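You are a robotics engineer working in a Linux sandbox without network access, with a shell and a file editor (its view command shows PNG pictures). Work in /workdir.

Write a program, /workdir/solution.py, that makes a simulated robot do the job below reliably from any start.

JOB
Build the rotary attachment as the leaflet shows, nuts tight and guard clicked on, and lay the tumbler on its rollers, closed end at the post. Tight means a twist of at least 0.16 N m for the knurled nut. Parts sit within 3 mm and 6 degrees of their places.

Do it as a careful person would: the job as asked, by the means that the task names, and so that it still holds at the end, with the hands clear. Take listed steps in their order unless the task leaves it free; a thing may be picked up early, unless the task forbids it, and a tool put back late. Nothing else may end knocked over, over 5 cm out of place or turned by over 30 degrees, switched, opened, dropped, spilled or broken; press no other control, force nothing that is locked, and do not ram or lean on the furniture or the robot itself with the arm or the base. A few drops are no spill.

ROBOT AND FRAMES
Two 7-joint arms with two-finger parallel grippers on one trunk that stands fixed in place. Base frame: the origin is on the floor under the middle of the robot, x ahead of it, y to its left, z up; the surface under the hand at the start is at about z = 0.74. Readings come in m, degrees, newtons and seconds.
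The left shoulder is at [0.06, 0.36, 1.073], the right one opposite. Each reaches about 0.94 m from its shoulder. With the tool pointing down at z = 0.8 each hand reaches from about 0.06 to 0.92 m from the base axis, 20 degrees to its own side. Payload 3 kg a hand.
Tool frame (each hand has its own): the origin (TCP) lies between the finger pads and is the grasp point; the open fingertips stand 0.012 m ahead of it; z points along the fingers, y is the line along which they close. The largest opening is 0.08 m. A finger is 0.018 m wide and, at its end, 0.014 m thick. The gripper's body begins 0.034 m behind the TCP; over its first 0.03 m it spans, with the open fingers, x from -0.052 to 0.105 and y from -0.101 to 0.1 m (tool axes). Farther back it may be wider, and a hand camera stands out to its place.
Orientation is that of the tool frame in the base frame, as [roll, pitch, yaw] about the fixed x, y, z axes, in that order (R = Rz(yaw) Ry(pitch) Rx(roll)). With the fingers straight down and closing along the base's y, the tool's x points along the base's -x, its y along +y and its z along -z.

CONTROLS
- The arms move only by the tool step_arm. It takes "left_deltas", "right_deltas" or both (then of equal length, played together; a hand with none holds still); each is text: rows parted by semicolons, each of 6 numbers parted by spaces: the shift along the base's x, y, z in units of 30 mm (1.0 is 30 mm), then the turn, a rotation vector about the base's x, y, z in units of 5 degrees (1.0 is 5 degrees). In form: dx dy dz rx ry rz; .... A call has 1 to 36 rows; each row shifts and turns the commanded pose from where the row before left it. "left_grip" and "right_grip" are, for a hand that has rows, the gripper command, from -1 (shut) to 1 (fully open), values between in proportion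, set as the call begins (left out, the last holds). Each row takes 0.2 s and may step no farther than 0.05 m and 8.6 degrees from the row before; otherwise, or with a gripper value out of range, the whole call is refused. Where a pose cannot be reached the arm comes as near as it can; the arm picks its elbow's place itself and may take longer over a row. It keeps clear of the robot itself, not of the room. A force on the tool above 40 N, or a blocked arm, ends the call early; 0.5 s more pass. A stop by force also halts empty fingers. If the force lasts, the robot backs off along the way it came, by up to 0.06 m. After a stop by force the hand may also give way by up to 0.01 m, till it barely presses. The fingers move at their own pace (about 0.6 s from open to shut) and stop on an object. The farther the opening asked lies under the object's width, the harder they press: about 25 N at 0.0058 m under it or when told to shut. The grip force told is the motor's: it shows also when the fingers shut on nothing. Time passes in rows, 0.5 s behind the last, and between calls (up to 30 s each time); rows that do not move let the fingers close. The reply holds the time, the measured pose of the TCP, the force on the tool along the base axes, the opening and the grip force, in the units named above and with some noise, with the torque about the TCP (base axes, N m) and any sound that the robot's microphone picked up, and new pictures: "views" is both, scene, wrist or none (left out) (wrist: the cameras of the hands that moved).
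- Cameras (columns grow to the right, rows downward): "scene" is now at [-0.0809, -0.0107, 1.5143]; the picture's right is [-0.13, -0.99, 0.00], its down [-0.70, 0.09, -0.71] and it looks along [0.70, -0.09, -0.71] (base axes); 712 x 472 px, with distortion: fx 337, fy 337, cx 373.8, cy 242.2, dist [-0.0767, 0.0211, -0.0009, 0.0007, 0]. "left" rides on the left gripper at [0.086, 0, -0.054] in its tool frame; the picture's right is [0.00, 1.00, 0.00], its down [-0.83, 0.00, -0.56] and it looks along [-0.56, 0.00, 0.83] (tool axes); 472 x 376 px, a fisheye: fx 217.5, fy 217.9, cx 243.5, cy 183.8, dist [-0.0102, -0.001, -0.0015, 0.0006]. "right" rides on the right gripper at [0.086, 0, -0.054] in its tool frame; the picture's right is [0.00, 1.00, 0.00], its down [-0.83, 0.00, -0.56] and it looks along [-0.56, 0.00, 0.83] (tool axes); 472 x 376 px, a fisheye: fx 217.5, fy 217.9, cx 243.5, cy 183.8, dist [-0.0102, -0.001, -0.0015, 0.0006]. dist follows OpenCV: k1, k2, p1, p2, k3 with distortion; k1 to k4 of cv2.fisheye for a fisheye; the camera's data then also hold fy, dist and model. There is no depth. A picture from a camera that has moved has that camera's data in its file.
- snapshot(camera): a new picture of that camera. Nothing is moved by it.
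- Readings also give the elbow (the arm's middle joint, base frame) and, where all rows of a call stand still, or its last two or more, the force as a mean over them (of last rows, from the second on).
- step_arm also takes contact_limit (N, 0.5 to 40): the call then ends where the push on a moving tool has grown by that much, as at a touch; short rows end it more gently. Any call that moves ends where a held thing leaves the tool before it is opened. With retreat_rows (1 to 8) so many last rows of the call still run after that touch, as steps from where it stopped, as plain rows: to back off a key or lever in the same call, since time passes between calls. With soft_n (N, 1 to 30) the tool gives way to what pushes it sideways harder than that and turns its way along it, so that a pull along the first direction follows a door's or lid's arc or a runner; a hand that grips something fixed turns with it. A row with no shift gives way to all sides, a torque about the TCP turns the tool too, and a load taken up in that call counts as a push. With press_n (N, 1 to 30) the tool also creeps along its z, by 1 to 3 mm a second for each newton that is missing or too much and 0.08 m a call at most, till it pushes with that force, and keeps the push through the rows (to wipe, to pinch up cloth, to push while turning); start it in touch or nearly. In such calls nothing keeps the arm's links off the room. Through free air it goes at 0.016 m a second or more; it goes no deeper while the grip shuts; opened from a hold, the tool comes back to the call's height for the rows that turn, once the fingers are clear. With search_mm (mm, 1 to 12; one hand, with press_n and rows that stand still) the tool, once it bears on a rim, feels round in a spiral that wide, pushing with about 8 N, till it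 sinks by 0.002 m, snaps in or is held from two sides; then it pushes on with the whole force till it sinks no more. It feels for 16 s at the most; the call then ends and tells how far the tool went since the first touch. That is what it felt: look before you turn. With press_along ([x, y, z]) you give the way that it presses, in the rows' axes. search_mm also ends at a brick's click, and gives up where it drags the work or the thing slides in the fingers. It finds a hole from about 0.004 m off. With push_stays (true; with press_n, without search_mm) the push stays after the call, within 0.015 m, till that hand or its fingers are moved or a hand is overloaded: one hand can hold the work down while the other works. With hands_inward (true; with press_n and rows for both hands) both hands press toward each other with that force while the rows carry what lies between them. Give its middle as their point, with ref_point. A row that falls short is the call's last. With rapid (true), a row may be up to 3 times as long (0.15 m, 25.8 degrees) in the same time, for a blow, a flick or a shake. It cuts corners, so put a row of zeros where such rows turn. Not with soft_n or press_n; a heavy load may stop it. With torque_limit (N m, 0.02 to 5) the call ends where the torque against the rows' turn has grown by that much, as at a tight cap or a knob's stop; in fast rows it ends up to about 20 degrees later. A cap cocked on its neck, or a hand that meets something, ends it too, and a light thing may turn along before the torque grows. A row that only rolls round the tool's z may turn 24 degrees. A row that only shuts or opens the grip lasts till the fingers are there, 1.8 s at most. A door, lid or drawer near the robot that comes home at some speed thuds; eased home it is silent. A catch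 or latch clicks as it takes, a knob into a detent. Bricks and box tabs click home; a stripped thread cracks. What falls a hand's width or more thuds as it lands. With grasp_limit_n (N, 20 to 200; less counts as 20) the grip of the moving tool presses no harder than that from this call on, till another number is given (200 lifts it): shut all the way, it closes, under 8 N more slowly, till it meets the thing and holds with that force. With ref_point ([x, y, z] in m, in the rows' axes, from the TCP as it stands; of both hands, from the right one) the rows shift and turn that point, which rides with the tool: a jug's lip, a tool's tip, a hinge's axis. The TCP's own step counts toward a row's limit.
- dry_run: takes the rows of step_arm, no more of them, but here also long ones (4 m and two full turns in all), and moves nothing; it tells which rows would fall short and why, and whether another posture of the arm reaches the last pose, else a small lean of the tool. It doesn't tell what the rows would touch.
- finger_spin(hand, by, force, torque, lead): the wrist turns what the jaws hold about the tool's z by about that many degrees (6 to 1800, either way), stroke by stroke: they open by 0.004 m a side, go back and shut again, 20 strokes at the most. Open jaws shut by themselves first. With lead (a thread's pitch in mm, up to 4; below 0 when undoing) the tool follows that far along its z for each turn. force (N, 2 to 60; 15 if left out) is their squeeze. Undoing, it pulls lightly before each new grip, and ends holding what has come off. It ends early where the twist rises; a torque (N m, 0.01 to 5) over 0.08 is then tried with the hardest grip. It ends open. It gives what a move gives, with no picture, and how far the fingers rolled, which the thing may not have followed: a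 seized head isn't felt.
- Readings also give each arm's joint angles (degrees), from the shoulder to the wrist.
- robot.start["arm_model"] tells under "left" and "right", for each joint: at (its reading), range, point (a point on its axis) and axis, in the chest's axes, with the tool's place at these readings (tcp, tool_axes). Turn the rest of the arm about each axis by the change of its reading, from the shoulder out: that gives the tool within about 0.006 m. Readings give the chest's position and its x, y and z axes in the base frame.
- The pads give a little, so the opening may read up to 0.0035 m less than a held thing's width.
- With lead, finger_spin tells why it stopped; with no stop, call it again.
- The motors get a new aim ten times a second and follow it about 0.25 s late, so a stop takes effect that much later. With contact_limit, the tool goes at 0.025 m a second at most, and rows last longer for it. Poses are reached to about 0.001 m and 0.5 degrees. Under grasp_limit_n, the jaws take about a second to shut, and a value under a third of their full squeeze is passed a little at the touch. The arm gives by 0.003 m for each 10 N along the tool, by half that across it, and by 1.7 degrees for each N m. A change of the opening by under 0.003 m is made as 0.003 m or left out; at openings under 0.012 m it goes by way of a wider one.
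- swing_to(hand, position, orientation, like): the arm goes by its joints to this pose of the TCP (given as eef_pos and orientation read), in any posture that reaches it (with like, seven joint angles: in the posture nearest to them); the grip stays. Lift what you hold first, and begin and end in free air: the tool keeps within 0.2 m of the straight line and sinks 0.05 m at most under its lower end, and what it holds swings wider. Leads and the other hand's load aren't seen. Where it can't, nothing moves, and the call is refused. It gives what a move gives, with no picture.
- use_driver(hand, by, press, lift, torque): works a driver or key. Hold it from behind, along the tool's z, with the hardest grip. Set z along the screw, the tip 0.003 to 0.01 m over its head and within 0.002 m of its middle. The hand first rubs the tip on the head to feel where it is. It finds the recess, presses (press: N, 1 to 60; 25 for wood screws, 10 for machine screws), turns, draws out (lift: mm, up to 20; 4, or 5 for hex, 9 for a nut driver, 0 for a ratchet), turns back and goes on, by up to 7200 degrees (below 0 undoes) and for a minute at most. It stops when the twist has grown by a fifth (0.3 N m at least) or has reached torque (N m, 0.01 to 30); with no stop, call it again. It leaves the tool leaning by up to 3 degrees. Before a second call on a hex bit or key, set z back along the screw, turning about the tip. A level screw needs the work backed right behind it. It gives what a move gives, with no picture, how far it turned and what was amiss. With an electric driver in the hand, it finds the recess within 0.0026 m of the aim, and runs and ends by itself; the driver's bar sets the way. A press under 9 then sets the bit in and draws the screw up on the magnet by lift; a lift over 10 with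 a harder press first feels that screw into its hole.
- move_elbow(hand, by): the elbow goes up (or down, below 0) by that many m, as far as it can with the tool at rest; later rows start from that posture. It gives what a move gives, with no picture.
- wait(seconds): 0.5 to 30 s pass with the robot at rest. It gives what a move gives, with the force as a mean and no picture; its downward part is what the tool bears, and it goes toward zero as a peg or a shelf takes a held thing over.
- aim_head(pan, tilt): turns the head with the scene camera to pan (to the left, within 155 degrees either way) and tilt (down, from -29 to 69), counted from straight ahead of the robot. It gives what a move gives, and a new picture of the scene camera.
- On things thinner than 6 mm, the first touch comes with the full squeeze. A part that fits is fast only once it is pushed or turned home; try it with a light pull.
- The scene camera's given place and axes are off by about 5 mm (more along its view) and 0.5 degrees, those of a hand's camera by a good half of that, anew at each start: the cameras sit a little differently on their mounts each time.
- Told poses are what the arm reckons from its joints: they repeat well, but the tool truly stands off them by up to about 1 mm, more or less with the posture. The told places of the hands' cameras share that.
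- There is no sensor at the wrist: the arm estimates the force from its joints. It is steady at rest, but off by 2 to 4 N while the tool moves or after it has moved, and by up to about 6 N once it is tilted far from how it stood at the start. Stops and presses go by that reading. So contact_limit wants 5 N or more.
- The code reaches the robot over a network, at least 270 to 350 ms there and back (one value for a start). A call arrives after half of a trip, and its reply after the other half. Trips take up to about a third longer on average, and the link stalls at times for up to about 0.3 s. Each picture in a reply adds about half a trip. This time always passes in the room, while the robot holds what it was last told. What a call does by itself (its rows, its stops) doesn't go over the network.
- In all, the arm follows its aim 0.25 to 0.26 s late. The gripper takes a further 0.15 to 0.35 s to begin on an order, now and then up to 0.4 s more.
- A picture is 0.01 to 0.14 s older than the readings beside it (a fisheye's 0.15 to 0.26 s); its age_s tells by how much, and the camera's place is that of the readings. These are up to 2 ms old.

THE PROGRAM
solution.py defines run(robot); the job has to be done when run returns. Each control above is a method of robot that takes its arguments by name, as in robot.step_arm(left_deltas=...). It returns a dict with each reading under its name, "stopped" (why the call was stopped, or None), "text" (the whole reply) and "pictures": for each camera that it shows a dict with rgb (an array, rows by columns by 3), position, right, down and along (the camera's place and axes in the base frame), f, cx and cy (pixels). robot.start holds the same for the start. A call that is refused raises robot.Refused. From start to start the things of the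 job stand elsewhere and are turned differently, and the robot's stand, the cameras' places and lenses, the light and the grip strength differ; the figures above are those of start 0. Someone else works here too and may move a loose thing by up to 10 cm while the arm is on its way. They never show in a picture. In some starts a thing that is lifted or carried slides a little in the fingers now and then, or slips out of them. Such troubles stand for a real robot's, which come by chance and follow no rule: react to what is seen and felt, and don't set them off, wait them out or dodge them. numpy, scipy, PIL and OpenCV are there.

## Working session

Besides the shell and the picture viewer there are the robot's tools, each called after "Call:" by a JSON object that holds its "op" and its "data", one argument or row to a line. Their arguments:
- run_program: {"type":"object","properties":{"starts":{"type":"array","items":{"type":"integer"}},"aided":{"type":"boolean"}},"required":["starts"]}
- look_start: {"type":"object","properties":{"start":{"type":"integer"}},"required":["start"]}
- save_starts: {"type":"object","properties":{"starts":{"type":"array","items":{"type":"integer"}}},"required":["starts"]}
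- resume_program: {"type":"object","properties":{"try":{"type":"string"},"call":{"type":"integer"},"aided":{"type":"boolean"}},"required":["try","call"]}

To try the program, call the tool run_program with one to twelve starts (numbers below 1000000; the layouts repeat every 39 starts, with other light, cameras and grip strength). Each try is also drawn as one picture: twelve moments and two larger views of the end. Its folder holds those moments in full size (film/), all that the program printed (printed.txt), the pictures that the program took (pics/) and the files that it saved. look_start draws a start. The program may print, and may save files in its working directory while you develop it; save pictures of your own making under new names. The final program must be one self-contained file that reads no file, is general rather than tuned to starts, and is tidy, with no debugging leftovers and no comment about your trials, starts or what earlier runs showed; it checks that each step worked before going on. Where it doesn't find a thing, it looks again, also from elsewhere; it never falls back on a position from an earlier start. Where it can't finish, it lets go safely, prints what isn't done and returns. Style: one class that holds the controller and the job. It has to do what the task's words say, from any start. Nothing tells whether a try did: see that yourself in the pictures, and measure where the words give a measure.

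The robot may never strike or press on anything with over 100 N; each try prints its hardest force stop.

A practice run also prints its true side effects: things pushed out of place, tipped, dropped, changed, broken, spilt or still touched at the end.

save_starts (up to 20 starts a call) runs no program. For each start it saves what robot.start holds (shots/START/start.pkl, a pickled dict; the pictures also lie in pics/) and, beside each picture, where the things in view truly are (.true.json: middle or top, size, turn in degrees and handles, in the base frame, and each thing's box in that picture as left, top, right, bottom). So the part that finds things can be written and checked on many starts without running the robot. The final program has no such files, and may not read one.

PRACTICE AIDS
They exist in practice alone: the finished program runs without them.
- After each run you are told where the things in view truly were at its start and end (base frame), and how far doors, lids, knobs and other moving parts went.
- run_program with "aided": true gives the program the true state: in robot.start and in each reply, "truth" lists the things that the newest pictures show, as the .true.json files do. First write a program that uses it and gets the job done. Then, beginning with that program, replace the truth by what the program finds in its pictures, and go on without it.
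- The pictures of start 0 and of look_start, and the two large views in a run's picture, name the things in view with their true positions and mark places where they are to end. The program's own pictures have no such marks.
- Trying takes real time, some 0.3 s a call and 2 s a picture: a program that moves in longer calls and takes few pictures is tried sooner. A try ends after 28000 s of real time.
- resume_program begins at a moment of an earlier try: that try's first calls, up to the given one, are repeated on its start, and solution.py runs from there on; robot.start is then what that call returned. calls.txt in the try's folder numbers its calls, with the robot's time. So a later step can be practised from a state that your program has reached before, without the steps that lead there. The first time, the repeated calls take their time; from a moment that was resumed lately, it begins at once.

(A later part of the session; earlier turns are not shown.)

View /workdir/dev/m.png

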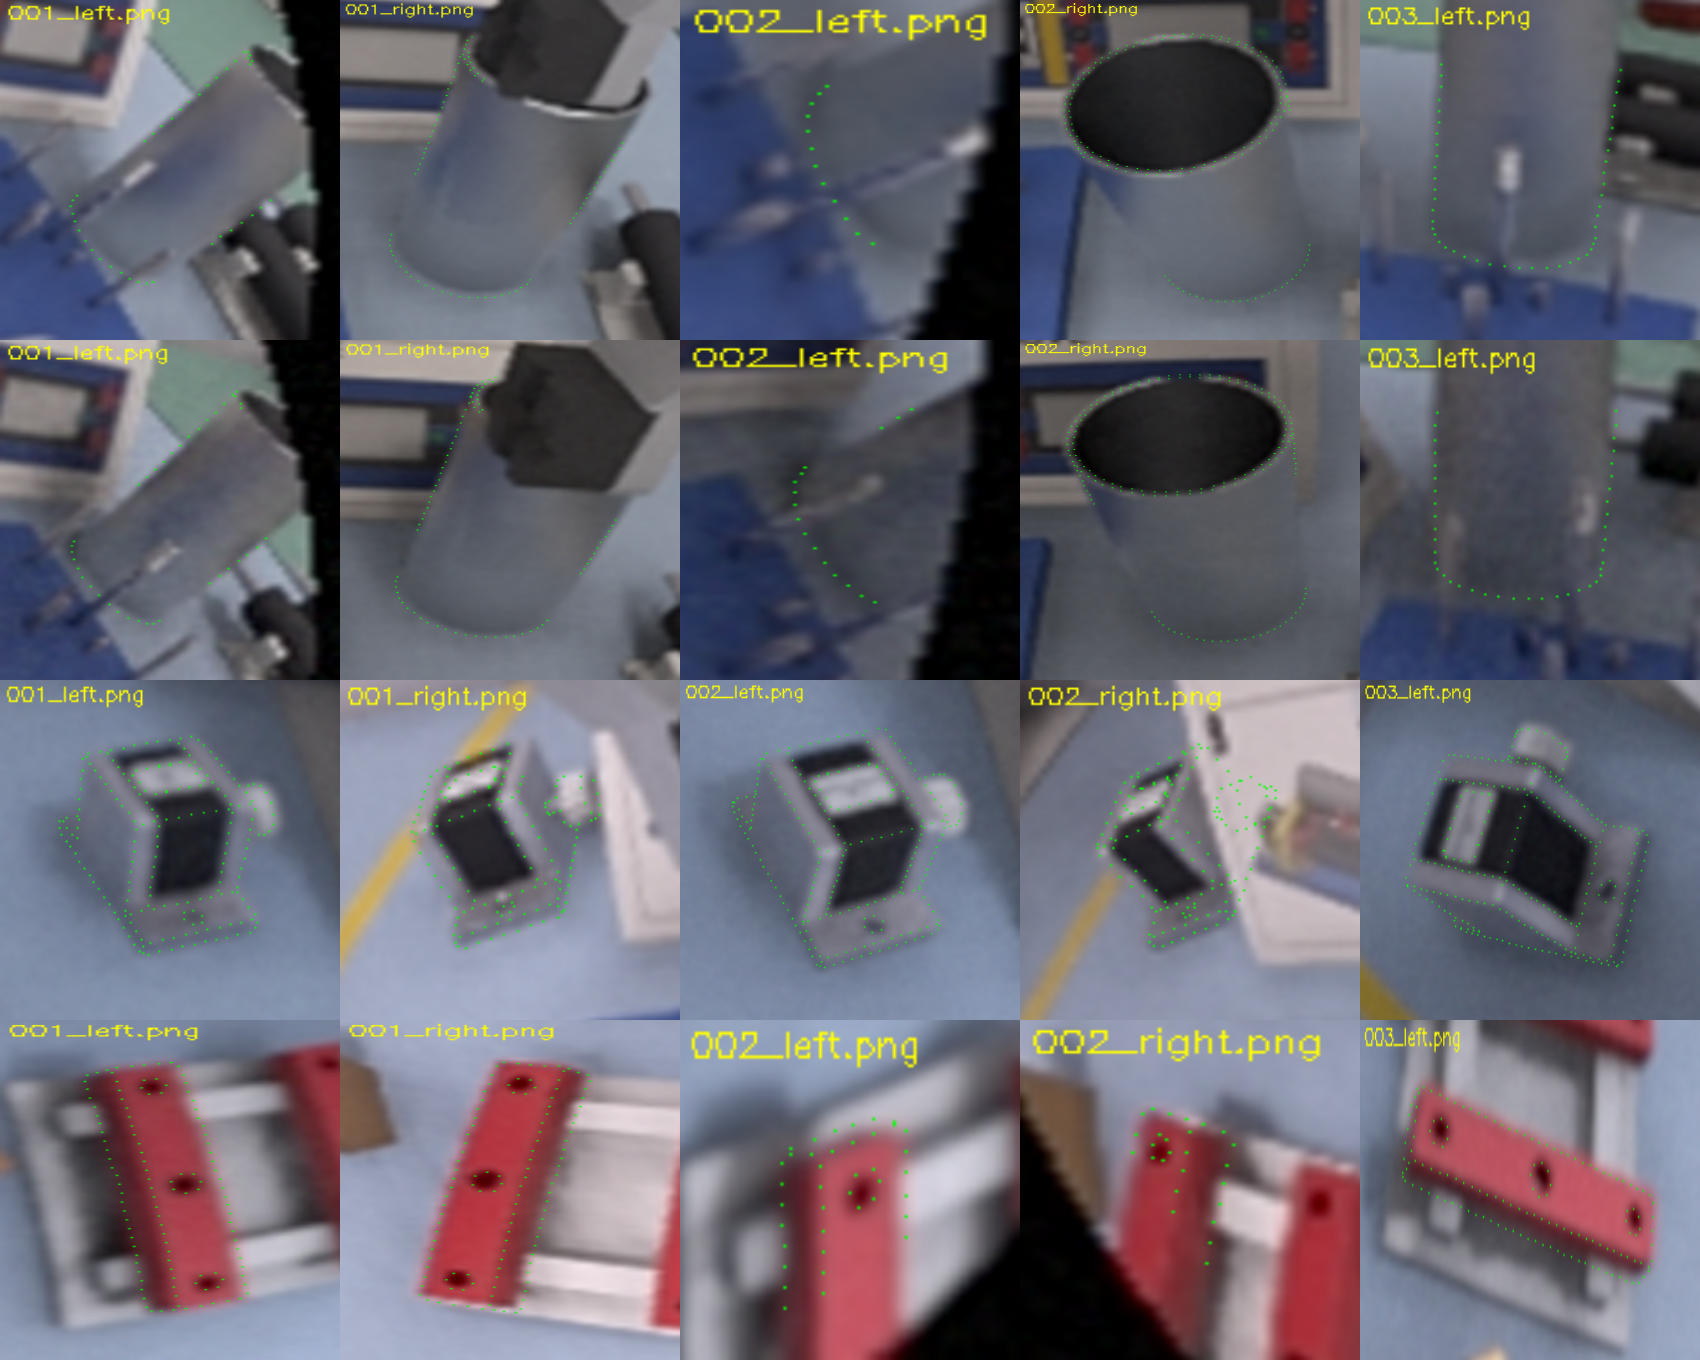

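```bash
cd /workdir/dev; cat lib1.py; cat t5.py | head -80; echo ......; cat t6.py | head -70; ls ../runs; tail -40 ../runs/011_start0/printed.txt | cut -c1-260
```

```text
import numpy as np, cv2, math
from scipy.spatial.transform import Rotation as Rot
DOWN=np.array([[-1.,0,0],[0,1,0],[0,0,-1]])
def Rz(d): return Rot.from_euler('z',d,degrees=True).as_matrix()
def Ry(d): return Rot.from_euler('y',d,degrees=True).as_matrix()
def Rx(d): return Rot.from_euler('x',d,degrees=True).as_matrix()
def ori(yaw=0,lean=0): return Rz(yaw)@Ry(-lean)@DOWN
class B:
    def __init__(s,robot):
        s.r=robot; s.last=robot.start; s.cmd={h:s.pose(h) for h in('left','right')}
        s.bc=np.array([.7564,-.0305,.74]); s.by=-86.32
    def P(s,u,v,z): return s.bc+Rz(s.by)@np.array([u,v,z])/1000
    def pose(s,h):
        return np.array(s.last[h+'_eef_pos']),Rot.from_euler('xyz',s.last[h+'_orientation'],degrees=True).as_matrix()
    def rep(s,h,tag,p=None):
        q,Q=s.pose(h); L=s.last
        print(h[0],tag,np.round(q*1000,1),'err',None if p is None else np.round((q-p)*1000,1),'F',L[h+'_contact_force'],'w',L[h+'_width'],'g',L[h+'_gripper_force'],'t',L['clock'],'STOP '+L['stopped'] if L['stopped'] else '',[l for l in L['text'].split('\n') if not l.startswith(('clock','left_','right_','chest','head','left joints','right joints'))] or '')
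    def go(s,h,p,R=None,step=0.04,turn=8,still=0,grip=None,tag='go',**kw):
        p0,R0=s.cmd[h]; p=np.asarray(p,float)
        if R is None: R=R0
        d=p-p0; w=Rot.from_matrix(R@R0.T).as_rotvec(degrees=True)
        n=max(1,math.ceil(np.linalg.norm(d)/step),math.ceil(np.linalg.norm(w)/turn))
        rows=[np.r_[d/n/0.03,w/n/5]]*n+[np.zeros(6)]*still
        if grip is not None: kw[h+'_grip']=grip
        while rows:
            part,rows=rows[:36],rows[36:]
            s.last=s.r.step_arm(**{h+'_deltas':';'.join(' '.join('%.4f'%v for v in r) for r in part)},**kw)
            if s.last['stopped']: break
        q,Q=s.pose(h)
        s.cmd[h]=(q,Q) if s.last['stopped'] or np.linalg.norm(q-p)>0.006 or 'press_n' in kw else (p,R)
        s.rep(h,tag,p)
    def up(s,h,z,**kw): p=s.cmd[h][0].copy(); p[2]=z; s.go(h,p,**kw)
    def grip(s,h,w,**kw): s.go(h,s.cmd[h][0],grip=w/0.04-1,tag='grip',**kw)
    def pick(s,h,p,R,w,z=0.88):
        s.go(h,[p[0],p[1],z],R,grip=w/0.04-1); s.go(h,p,step=0.02); s.grip(h,0); s.up(h,z)
    def put(s,h,p,R,dz,w,z=0.88,lim=8):
        s.go(h,[p[0],p[1],z],R); s.go(h,p+[0,0,dz],step=0.02,still=1,views='wrist',tag='hover')
        s.go(h,p-[0,0,0.002],step=0.004,contact_limit=lim,tag='insert')
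        s.grip(h,w); s.up(h,z)
from t3 import *
import t3
def leaf(p):
    b=box('white',(0,p['t']),sym(p['w']),(0,p['h']))
    b.pose=frame((0,0,0),rot(Y,p['tilt']))@b.pose
    return [b],flat(p['x'],p['y'],740+p['z'],p['yaw'])
ims=[]
p=fit('002l 003l 005l 010l 011l 012l 014l 015l 017l 049r 051r 052r 053r 055r 066r 073r 074r 070r',leaf,fixed=('t',),x=848,y=-42,z=1,yaw=-1,w=430,h=300,t=1,tilt=28,Ks=(14,10,8,5,3,2))
for k in '002l 014l 073r 051r'.split(): ims.append(draw(V[k],*leaf(p),scale=1.2))
# joint: plate + blocks + motor + tumbler with free cameras
P=dict(par); P.update(z0=1,th=13)
def plate(p):
    s=[box('blue',(-p['bl']/2,p['bl']/2),(-p['bw']/2,p['bw']/2),(p['z0'],p['th']))]; z=p['th']
    for k in (1,-1):
        s+=[rod('steel',p['md'],p['mu'],k*p['mv'],(z,p['mh'])),rod('steel',p['gd'],p['gu'],k*p['gv'],(z,p['gh']))]
        for u in (p['u1'],p['u2']): s+=[rod('steel',p['ld'],u,k*p['lv'],(z,p['lh'])),rod('steel',p['sd'],u,k*p['sv'],(z,p['sh']))]
    for u in (p['u1'],p['u2']): s+=[rod('steel',p['td'],u,0,(z,p['t0'])),rod('steel',p['tD'],u,0,(p['t0'],p['t1']))]
    s.append(rod('steel',p['pd'],p['pu'],0,(z,p['ph'])))
    return s,flat(p['bx'],p['by'],740,p['byaw'])
bv=vs('010l 011l 012l 014l 015l 017l 018l 049r 051r 052r 053r 055r 056r 057r 059r 064r 066r')
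P.update(kx=656,ky=171,kyaw=151,k2x=753,k2y=145,k2yaw=77,gx=633,gy=-196,gyaw=31,rx=595,ry=100,ryaw=-90,r2x=592,r2y=36,r2yaw=-92)
b1=lambda p: block(dict(x=p['kx'],y=p['ky'],yaw=p['kyaw'],w=16,l=34,h=35,sz=26,sw=9,hd=6,hv=11))
b2=lambda p: block(dict(x=p['k2x'],y=p['k2y'],yaw=p['k2yaw'],w=16,l=34,h=35,sz=26,sw=9,hd=6,hv=11))
g1=lambda p: guard(dict(x=p['gx'],y=p['gy'],yaw=p['gyaw'],w=19,l=112,h=54,z0=50,li=84))
r1=lambda p: bar(dict(x=p['rx'],y=p['ry'],z=753,yaw=p['ryaw'],w=16,l=86,h=10,cd=7,hd=6,hv=35))
r2=lambda p: bar(dict(x=p['r2x'],y=p['r2y'],z=753,yaw=p['r2yaw'],w=16,l=86,h=10,cd=7,hd=6,hv=35))
bundle([(bv,plate,None),(vs('018l 020l 021l 023l 036l 037l 012l'),b1,None),(vs('010l 011l 012l 014l 015l 018l 020l'),b2,None),(vs('064r 065r 066r 057r 056r 068r 059r'),g1,None),(vs('018l 034l 036l 037l 023l 014l 056r 057r 059r'),r1,None),(vs('018l 034l 036l 037l 014l 056r 057r 059r'),r2,None)],P,fixed=('tz',),Ks=(3,2,1.5,1.5),pitch=0.002)
pickle.dump(P,open('par2.pkl','wb'))
B=plate(P)[1]
ims+=[ortho(V['014l'],B,(-140,70,-5),-Y,Z,60,30,0.1,5),ortho(V['057r'],B,(100,-60,-5),X,Z,60,30,0.1,5)]
tile(ims,cols=3)
......
from meas import *
np.set_printoptions(precision=2,suppress=True,linewidth=200)
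for run in ('005_start0','009_start2'):
  for f in sorted(glob.glob('/workdir/runs/%s/pics/*_left.png'%run))[:16]:
    v=loadv(f); m=free(v)>0
    yy,xx=np.nonzero(m[::3,::3]); px=np.stack([xx,yy],1)*3
    r=rays_of(v,px); o=v.pose[:3,3]; t=(0.74-o[2])/r[:,2]; P=o+t[:,None]*r
    ok=(t>0)&(P[:,0]>.55)&(P[:,0]<.84)&(P[:,1]>-.3)&(P[:,1]<.45)
    c=v.rgb[px[:,1],px[:,0]][ok]
    L=np.log(c+8); br=L[:,2]-L[:,0]
    body=np.median(v.rgb[345:370,150:330].reshape(-1,3),0); bb=np.log(body[2]+8)-np.log(body[0]+8)
    k=(br-bb>0.08)&(br-bb<0.4)
    print(v.name,'body',body,'table',np.median(c[k],0),'frac %.2f'%k.mean(), 'mean %.0f'%v.rgb[m].mean())
003_start3
004_start0
005_start0
006_start0
007_start0
008_start0
009_start1
009_start2
009_start3
009_start37
009_start6
009_start7
010_start0
011_start0
012_start0
more [752.2  23.  810.8] yaw -77.2 F [-0.6, -3.2, 0.4] T [-0.06, -0.17, 0.12] w 0.0218 g 24.3 dt 2.0  
more [752.3  24.1 810.6] yaw -92.5 F [0.6, 0.5, 0.3] T [-0.33, 0.06, -0.02] w 0.0224 g 25.2 dt 2.1  
more [752.2  23.  810.7] yaw -107.3 F [-0.2, -1.3, 2.3] T [0.14, 0.05, 0.17] w 0.0218 g 25.2 dt 2.1  
more [752.3  23.7 810.9] yaw -122.5 F [0.4, -0.9, 1.4] T [-0.02, -0.02, -0.1] w 0.0224 g 25.4 dt 2.0  
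more [752.7  24.1 811. ] yaw -137.2 F [1.9, 0.0, 0.5] T [0.03, -0.28, 0.24] w 0.0218 g 25.2 dt 2.1  
more [751.9  23.4 810.9] yaw -152.6 F [-2.0, -1.4, 1.1] T [-0.02, 0.04, -0.09] w 0.0224 g 25.8 dt 2.0  
open [751.9  23.4 810.9] yaw -152.6 F [0.6, -1.2, 0.4] T [-0.02, 0.02, -0.21] w 0.0353 g 0.0 dt 1.9  
l go [752.   23.7 949.3] err [ 0.1  0.3 -0.7] F [-0.2, -0.3, 0.8] w 0.0353 g 0.1 t 197.7  
l go [599.9 100.5 950. ] err [-0.1  0.5  0. ] F [1.0, 0.2, 0.7] w 0.0353 g 0.0 t 201.1  
l go [ 618.5 -169.7  949.6] err [ 0.3  0.9 -0.4] F [1.7, -1.4, 0.5] w 0.0353 g 0.0 t 204.1  
l go [ 618.2 -170.9  950.3] err [ 0.  -0.3  0.3] F [0.8, -2.0, 0.6] w 0.0403 g 0.0 t 206.4  
l go [ 618.6 -170.8  795.7] err [ 0.4 -0.2  0.7] F [0.0, -0.1, 0.9] w 0.0403 g 0.0 t 208.8  
l grip [ 618.3 -170.6  794.7] err [ 0.1 -0.  -0.3] F [0.5, 0.1, 0.2] w 0.0182 g 25.0 t 210.5  
l go [ 617.9 -170.4  950. ] err [-0.3  0.2  0. ] F [-0.2, -1.4, 0.4] w 0.0178 g 25.0 t 212.3  
l go [721.6  47.4 950.3] err [ 0.3 -0.   0.3] F [1.8, 0.4, 1.0] w 0.0182 g 25.1 t 214.9  
l go [721.2  47.4 827.1] err [-0.1 -0.   0.1] F [-0.1, -0.1, 0.1] w 0.0178 g 25.2 t 216.9  
gdown [721.4  47.6 825.1] yaw 3.5 F [-0.2, -0.6, 0.6] T [-0.02, 0.03, -0.07] w 0.0178 g 24.7 dt 1.7  
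gdown [721.4  47.5 823.1] yaw 3.5 F [-0.8, -0.9, 0.5] T [-0.03, -0.02, -0.01] w 0.0178 g 24.8 dt 1.4  
gdown [721.4  47.4 821.6] yaw 3.5 F [-0.3, 0.2, 0.1] T [-0.07, -0.02, 0.0] w 0.0178 g 24.8 dt 1.5  
gdown [721.4  47.6 819. ] yaw 3.5 F [0.4, 0.8, -0.1] T [-0.08, -0.11, 0.09] w 0.0178 g 25.1 dt 1.4  
gdown [721.5  47.6 817.9] yaw 3.6 F [0.3, 1.0, 2.5] T [-0.05, -0.09, 0.17] w 0.0178 g 25.1 dt 1.5  
gdown [721.2  47.6 815.5] yaw 3.6 F [0.6, 0.5, -0.1] T [0.07, -0.06, 0.13] w 0.0178 g 24.9 dt 1.5  
gdown [721.1  47.4 812.5] yaw 3.6 F [0.8, -0.5, 0.1] T [0.1, -0.03, 0.03] w 0.0178 g 24.5 dt 1.4  
gdown [721.2  47.5 811.4] yaw 3.6 F [0.6, -0.9, -0.4] T [0.14, -0.05, 0.12] w 0.0178 g 25.2 dt 1.5  
gdown [721.3  47.5 810.1] yaw 3.6 F [0.7, -0.5, 2.2] T [0.17, -0.05, 0.11] w 0.0178 g 25.6 dt 1.5  
l grip [721.1  47.5 808.9] err [-0.2  0.  -1.2] F [1.6, -0.6, 0.2] w 0.03 g 0.0 t 231.5  
l go [721.1  46.8 849. ] err [-0.2 -0.7 -1. ] F [0.3, -1.4, 0.2] w 0.03 g 0.1 t 232.8  
l grip [721.1  46.8 848.8] err [-0.2 -0.7 -1.2] F [0.3, -1.4, 0.1] w 0.0 g 19.6 t 234.4  
l go [751.5  49.4 826.3] err [ 0.2  0.1 -1.7] F [0.7, -1.1, 0.4] w 0.0 g 19.4 t 235.6  
gpress [751.5  49.2 825.8] yaw 4.1 F [0.4, -1.8, 0.5] T [0.06, -0.01, 0.15] w 0.0 g 19.9 dt 1.5  
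gpress [751.5  49.4 823.8] yaw 4.1 F [1.1, -2.0, 0.7] T [0.14, 0.08, 0.11] w 0.0 g 19.7 dt 1.4  
gpress [751.5  49.2 821.8] yaw 4.1 F [0.4, -1.9, 0.5] T [0.13, 0.08, 0.1] w 0.0 g 19.5 dt 1.5  
gpress [751.5  49.3 821. ] yaw 4.1 F [0.3, -0.5, 3.3] T [0.06, 0.04, 0.14] w 0.0 g 20.0 dt 1.4  
gpress [751.8  49.2 821. ] yaw 4.1 F [-0.4, -0.3, 5.9] T [0.08, 0.08, 0.14] w 0.0 g 19.6 dt 1.5  
gpress [751.7  49.  820.9] yaw 4.1 F [-0.7, 0.4, 8.9] T [0.05, 0.12, 0.16] w 0.0 g 19.8 dt 1.4  
gpress [752.   48.8 820.9] yaw 4.1 F [-3.0, 0.8, 11.1] T [0.07, 0.1, 0.19] w 0.0 g 19.9 dt 1.5  
gpress [752.   48.6 820.8] yaw 4.2 F [-2.4, 1.2, 13.8] T [0.09, 0.12, 0.19] w 0.0 g 20.0 dt 1.5  
gpress [752.   48.4 820.8] yaw 4.2 F [-3.6, 1.7, 17.1] T [0.12, 0.17, 0.19] w 0.0 g 19.5 dt 1.5  
l go [751.3  48.7 890. ] err [ -0.7   0.3 -10. ] F [0.0, -0.1, 1.7] w 0.0799 g 0.1 t 250.2  
l go [550.6 349.8 999.4] err [ 0.6 -0.2 -0.6] F [1.4, -0.3, 0.3] w 0.0799 g 0.0 t 253.2  
```

```bash
cd /workdir; cat solution.py | sed -n 40,120p; head -70 runs/011_start0/printed.txt | cut -c1-170; ls runs/011_start0
```

```text
def raw(b,h,rows,tag,grip=None,**kw):
    if grip is not None: kw[h+'_grip']=grip/0.04-1
    t=b.last['clock']
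    b.last=L=b.r.step_arm(**{h+'_deltas':';'.join(' '.join('%.4f'%v for v in r) for r in rows)},**kw)
    q,Q=b.pose(h); yaw=np.degrees(np.arctan2(-Q[0,1],Q[1,1]))
    ex=[l for l in L['text'].split('\n') if not l.startswith(('clock','left_','right_','chest','head','left joints','right joints'))]
    print(tag,np.round(q*1000,1),'yaw %.1f'%yaw,'F',L[h+'_contact_force'],'T',L[h+'_wrist_torque'],'w',L[h+'_width'],'g',L[h+'_gripper_force'],'dt %.1f'%(L['clock']-t),(L['stopped'] or '')[:90],ex or '')
    b.cmd[h]=(q,Q); return yaw

def nutyaw(b):
    T=b.r.snapshot(camera='left')['truth']; T=T['things'] if isinstance(T,dict) else T
    print('   NUT',[(t['name'][-4:],t['centre'],t['yaw']) for t in T if (t['name']=='knurled nut' and t['centre'][2]>.79) or t['name'] in('rotary base','gear guard')])
def run(robot):
    b=B(robot); y0=b.by+90; Z=[0]*6; h='left'
    raw(b,h,[[0,0,0,0,0,4.5]]*10,'back',grip=.031); nutyaw(b)
    for a in (3,6,9,12,9,9,9,9):
        raw(b,h,[Z]*2,'shut',grip=0)
        raw(b,h,[[0,0,0,0,0,-a/10]]*2,'turn%d'%a)
        raw(b,h,[Z]*3,'hold')
        raw(b,h,[Z]*3,'open',grip=.031)
    nutyaw(b)
    raw(b,h,[Z]*2,'shut',grip=0,grasp_limit_n=60)
    raw(b,h,[[0,0,0,0,0,-1]]*6,'turn',grasp_limit_n=200)
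    raw(b,h,[Z]*3,'open',grip=.031); nutyaw(b)
    for t in (0.2,0.4):
        b.last=robot.finger_spin(hand=h,by=180,force=25,torque=t,lead=1)
        print([l for l in b.last['text'].split('\n') if not l.startswith(('right_','chest','head'))],[k for k in b.last if not k.startswith(('left','right'))]); nutyaw(b)
    b.cmd[h]=b.pose(h)
    b.up(h,.95,grip=0)
    g=np.array([.6338,-.1962,.801])+Rz(31.4)@np.array([0,.030,0])
    b.go(h,[.6,.1,.95],ori(-60))
    b.go(h,[g[0],g[1],.95],ori(31.4-90)); b.pick(h,[g[0],g[1],.795],ori(31.4-90),.04,.95)
    T=b.r.snapshot(camera='scene')['truth']; T=T['things'] if isinstance(T,dict) else T
    c=[t for t in T if t['name']=='rotary base'][0]; b.bc=np.array(c['centre'][:2]+[.74]); print(c)
    p=b.P(-80,-30,69); b.go(h,[p[0],p[1],.95],ori(y0)); b.go(h,p+[0,0,.018],step=.03,still=1,views='wrist')
    for k in range(3): raw(b,h,[[0,0,-.0667,0,0,0]]*3+[Z]*2,'gdown')
    b.grip(h,.03); b.up(h,.85,views='wrist',still=1); nutyaw(b); b.grip(h,0); b.go(h,b.P(-80,0,83),ori(y0))
    for k in range(8): raw(b,h,[[0,0,-.055,0,0,0]]+[Z]*2,'gpress')
    b.up(h,.9,views='wrist',grip=1); nutyaw(b)
    b.grip(h,0); b.go(h,b.P(-80,0,83),ori(y0))
    raw(b,h,[Z]*15,'press',press_n=30)
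    b.up(h,.9,views='wrist',grip=1); nutyaw(b)
r go [ 550.2 -400.8 1000.1] err [ 0.2 -0.8  0.1] F [-1.0, -0.3, 1.4] w 0.0799 g 0.2 t 1.5  
l go [554.4 -23.1 900.6] err [-0.1 -0.1  0.6] F [1.3, -1.1, 0.1] w 0.0449 g 0.1 t 4.0  
l go [554.8 -22.6 760.2] err [0.3 0.4 0.2] F [1.1, -0.9, 0.3] w 0.0449 g 0.1 t 6.4  
l grip [554.6 -22.5 760.1] err [0.1 0.5 0.1] F [1.1, -0.8, 0.0] w 0.0221 g 25.8 t 8.4  
l go [554.1 -22.7 899.8] err [-0.4  0.3 -0.2] F [0.7, 0.1, -0.6] w 0.0221 g 24.9 t 10.0  
l go [752.4  24.2 900.2] err [-0.5  0.8  0.2] F [0.9, -1.8, 0.4] w 0.0221 g 24.8 t 13.1  
l go [752.3  23.6 834.7] err [-0.6  0.2  0.7] F [1.3, -1.6, -0.3] w 0.0221 g 24.9 t 14.7  
l touch [752.9  23.3 819.5] err [-0.  -0.1  3.5] F [1.3, -1.7, -0.1] w 0.0218 g 25.0 t 17.3 STOP stopped in row 7 (left hand): the force on the tool changed by as much as
turn [752.4  23.4 818.8] yaw 170.8 F [-1.4, -1.1, 2.2] T [-0.13, -0.15, -0.04] w 0.0221 g 10.4 dt 4.0  
open [752.5  23.3 818. ] yaw 169.8 F [0.4, -2.2, -0.4] T [0.1, -0.13, 0.01] w 0.031 g 0.0 dt 1.9  
back [752.2  23.6 817.8] yaw 80.0 F [0.2, -1.0, -0.5] T [0.17, -0.22, -0.06] w 0.031 g 0.1 dt 3.4  
turn [752.7  23.2 817.4] yaw 170.0 F [0.1, -0.5, -0.3] T [-0.15, -0.16, -0.26] w 0.0221 g 10.0 dt 4.6  
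open [752.7  23.2 817.4] yaw 170.0 F [0.4, -0.7, -0.3] T [-0.14, -0.16, -0.24] w 0.031 g 0.2 dt 1.9  
back [752.9  23.9 816.6] yaw 80.3 F [0.4, -0.7, 1.1] T [0.05, -0.14, -0.09] w 0.031 g 0.0 dt 3.3  
turn [752.8  23.2 815.9] yaw 169.9 F [0.9, -0.3, -0.4] T [-0.21, 0.06, -0.02] w 0.0221 g 10.6 dt 4.4  
open [752.8  23.2 815.9] yaw 170.0 F [1.1, -0.4, -0.4] T [-0.21, 0.06, 0.01] w 0.031 g 0.1 dt 1.7  
back [751.6  23.2 816.3] yaw 80.2 F [1.1, -1.4, 0.3] T [-0.07, 0.04, -0.11] w 0.031 g 0.0 dt 3.3  
turn [752.   23.5 815.1] yaw 169.8 F [-0.2, -0.3, 3.3] T [-0.04, -0.21, -0.12] w 0.0221 g 9.8 dt 4.5  
open [752.   23.3 814.3] yaw 169.8 F [0.4, -1.1, 0.3] T [0.1, -0.16, -0.08] w 0.031 g 0.0 dt 1.6  
back [752.6  22.6 815.1] yaw 80.6 F [0.3, -2.1, 0.6] T [0.01, -0.03, -0.06] w 0.031 g 0.1 dt 3.3  
turn [752.8  23.2 814.3] yaw 169.7 F [0.9, 0.3, 1.4] T [0.0, 0.14, -0.05] w 0.0221 g 10.3 dt 4.4  
open [752.6  23.6 813.4] yaw 169.7 F [-0.6, -0.6, 0.3] T [-0.02, -0.19, -0.13] w 0.031 g 0.1 dt 1.9  
back [752.1  23.5 813.2] yaw 80.1 F [0.3, -1.0, -0.3] T [-0.09, -0.26, -0.12] w 0.031 g 0.1 dt 3.3  
turn [752.4  23.3 812.5] yaw 169.7 F [-0.7, -1.2, 3.0] T [0.06, -0.15, -0.08] w 0.0221 g 10.4 dt 4.4  
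open [752.5  23.4 811.7] yaw 169.7 F [0.0, -1.9, 0.6] T [0.07, -0.12, 0.03] w 0.031 g 0.0 dt 1.9  
back [752.9  23.8 812. ] yaw 80.4 F [-0.2, -0.2, -0.8] T [0.09, -0.09, -0.15] w 0.031 g 0.0 dt 3.3  
turn [752.4  23.5 811.5] yaw 169.7 F [0.3, 0.1, 0.3] T [-0.17, -0.21, -0.06] w 0.0221 g 9.6 dt 4.5  
open [752.2  23.4 810.9] yaw 169.7 F [0.3, 0.1, 0.4] T [-0.2, -0.13, -0.09] w 0.031 g 0.1 dt 1.8  
back [751.9  23.5 810.7] yaw 80.4 F [0.8, -1.0, -1.0] T [0.01, 0.06, -0.07] w 0.031 g 0.0 dt 3.3  
fine [752.3  23.5 811. ] yaw 57.4 F [0.3, -0.3, -0.1] T [0.06, 0.08, 0.03] w 0.0221 g 10.0 dt 2.6  
fine [752.3  23.5 810.9] yaw 34.8 F [1.0, -0.6, -0.3] T [-0.08, 0.11, -0.07] w 0.0221 g 9.8 dt 2.4  
fine [752.3  23.5 810.9] yaw 12.5 F [-0.6, 0.2, 0.8] T [-0.06, -0.2, -0.02] w 0.0221 g 10.4 dt 2.3  
fine [752.3  23.5 810.8] yaw -10.0 F [-0.1, -1.5, -0.9] T [0.07, -0.07, -0.06] w 0.0221 g 9.9 dt 2.2  
fine [752.3  23.5 810.8] yaw -32.7 F [0.0, 0.4, 1.2] T [-0.12, -0.09, -0.04] w 0.0221 g 9.9 dt 2.3  
fine [752.3  23.5 810.7] yaw -54.9 F [-0.2, 0.0, 0.1] T [-0.09, 0.02, -0.23] w 0.0221 g 9.9 dt 2.2  
fine [752.3  23.5 810.7] yaw -77.6 F [0.0, 0.4, 0.0] T [-0.13, -0.05, -0.18] w 0.0221 g 10.0 dt 2.2  
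fine [752.3  23.4 810.6] yaw -100.0 F [0.6, 0.2, 0.8] T [-0.12, 0.07, -0.19] w 0.0221 g 9.7 dt 2.3  
fine [752.3  23.4 810.6] yaw -122.5 F [0.9, -1.0, 0.0] T [0.11, -0.08, 0.06] w 0.0221 g 9.9 dt 3.0  
fine [752.3  23.4 810.6] yaw -145.1 F [-1.1, 0.0, 1.0] T [-0.07, -0.19, -0.1] w 0.0221 g 10.6 dt 3.0  
fine [752.2  23.4 810.7] yaw -167.8 F [0.8, -1.2, -1.8] T [-0.14, 0.05, 0.22] w 0.0221 g 10.0 dt 2.5  
fine [752.7  23.4 811.5] yaw 170.0 F [0.6, -1.0, 0.4] T [-0.04, -0.01, 0.1] w 0.0224 g 12.2 dt 2.8  
open [752.7  23.4 811. ] yaw 170.0 F [0.3, -0.7, 0.6] T [-0.05, 0.11, -0.07] w 0.0314 g 0.1 dt 2.4  
back [752.1  23.9 811.1] yaw 57.9 F [0.7, -0.2, 0.7] T [0.1, -0.01, -0.02] w 0.0314 g 0.0 dt 3.0  
shut [752.4  23.9 811.1] yaw 57.3 F [-0.1, -0.5, 1.4] T [0.1, -0.13, 0.0] w 0.0221 g 10.8 dt 2.2  
slow [752.3  23.9 811. ] yaw 52.6 F [0.0, 0.9, 0.2] T [-0.26, -0.03, 0.12] w 0.0221 g 9.8 dt 1.8  
slow [752.4  23.9 811. ] yaw 47.5 F [0.8, -0.6, -0.1] T [-0.06, 0.02, 0.12] w 0.0224 g 10.4 dt 1.9  
slow [752.1  23.6 811. ] yaw 42.5 F [0.0, 0.6, 0.0] T [-0.01, -0.24, -0.14] w 0.0224 g 12.4 dt 2.4  
slow [752.3  23.8 811. ] yaw 37.6 F [1.1, 0.2, -0.4] T [-0.04, -0.05, -0.03] w 0.0224 g 13.0 dt 1.8  
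slow [752.5  23.9 811. ] yaw 32.6 F [1.4, 0.0, 0.1] T [0.13, 0.02, 0.06] w 0.0224 g 12.6 dt 2.0  
slow [751.9  23.6 811. ] yaw 27.4 F [0.0, -0.2, 0.7] T [0.0, 0.18, 0.08] w 0.0224 g 11.8 dt 1.8  
open [752.5  23.5 810.8] yaw 27.4 F [0.9, -1.6, -0.6] T [0.15, -0.04, -0.12] w 0.0314 g 0.1 dt 1.6  
shut [752.3  23.9 810.8] yaw 27.3 F [1.1, -1.5, -0.3] T [0.14, -0.05, -0.13] w 0.0224 g 15.0 dt 2.4  
slow [752.2  23.9 810.8] yaw 22.6 F [-0.7, -1.1, -0.3] T [-0.02, -0.13, -0.05] w 0.0221 g 14.2 dt 1.9  
slow [752.3  23.9 810.8] yaw 17.8 F [-0.1, -0.2, -0.1] T [-0.05, -0.06, 0.03] w 0.0221 g 14.7 dt 1.8  
slow [752.5  23.9 810.8] yaw 12.8 F [0.9, -0.8, 0.9] T [0.08, 0.11, -0.03] w 0.0221 g 14.6 dt 1.9  
slow [752.5  23.8 810.8] yaw 7.7 F [-0.1, -0.8, 1.9] T [0.08, 0.02, 0.15] w 0.0224 g 15.4 dt 1.8  
slow [752.3  23.8 810.9] yaw 2.5 F [0.7, -1.4, 0.2] T [0.06, 0.02, 0.09] w 0.0224 g 15.3 dt 1.8  
slow [752.6  23.7 810.9] yaw -2.2 F [0.8, -0.6, 2.1] T [-0.02, -0.03, 0.12] w 0.0224 g 15.7 dt 1.9  
open [752.6  23.7 810.9] yaw -2.7 F [0.7, 0.2, 1.6] T [-0.02, 0.06, 0.03] w 0.0304 g 0.0 dt 1.9  
shut [752.6  23.7 810.9] yaw -2.7 F [0.7, 0.1, 1.6] T [-0.02, 0.06, 0.03] w 0.0224 g 25.0 dt 1.9  
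slow [752.5  23.7 810.9] yaw -7.4 F [-0.1, -1.2, 0.7] T [0.06, -0.11, 0.1] w 0.0221 g 23.6 dt 1.8  
slow [752.6  23.6 810.9] yaw -12.4 F [1.1, 0.7, 1.4] T [-0.39, 0.12, 0.08] w 0.0221 g 23.4 dt 1.9  
slow [752.4  23.6 810.9] yaw -17.1 F [-0.8, -1.4, 1.1] T [-0.05, -0.18, 0.12] w 0.0218 g 23.0 dt 1.8  
slow [752.5  23.5 810.9] yaw -22.3 F [1.1, -2.3, 0.3] T [0.01, -0.17, 0.21] w 0.0221 g 24.0 dt 1.9  
slow [752.5  23.5 810.9] yaw -27.1 F [-1.3, -1.3, 0.4] T [0.0, -0.35, 0.14] w 0.0224 g 24.5 dt 1.9  
slow [752.5  23.4 810.9] yaw -32.5 F [0.3, 0.0, 0.0] T [-0.26, -0.08, -0.03] w 0.0224 g 24.5 dt 1.8  
open [752.4  23.4 810.9] yaw -32.5 F [0.2, -0.2, -0.1] T [-0.26, -0.07, -0.18] w 0.0314 g 0.0 dt 1.7  
shut [752.4  23.4 810.9] yaw -32.5 F [0.4, -0.1, 0.0] T [-0.26, -0.06, -0.17] w 0.0224 g 25.2 dt 1.8  
slow [752.5  23.4 810.9] yaw -37.6 F [0.6, -1.7, 0.4] T [0.09, -0.14, 0.01] w 0.0221 g 25.2 dt 1.9  
slow [752.4  23.3 810.9] yaw -42.4 F [0.4, -1.6, 2.2] T [0.06, -0.2, -0.25] w 0.0218 g 24.6 dt 1.9  
calls.txt
film
film.png
pics
printed.txt
solution.py
```

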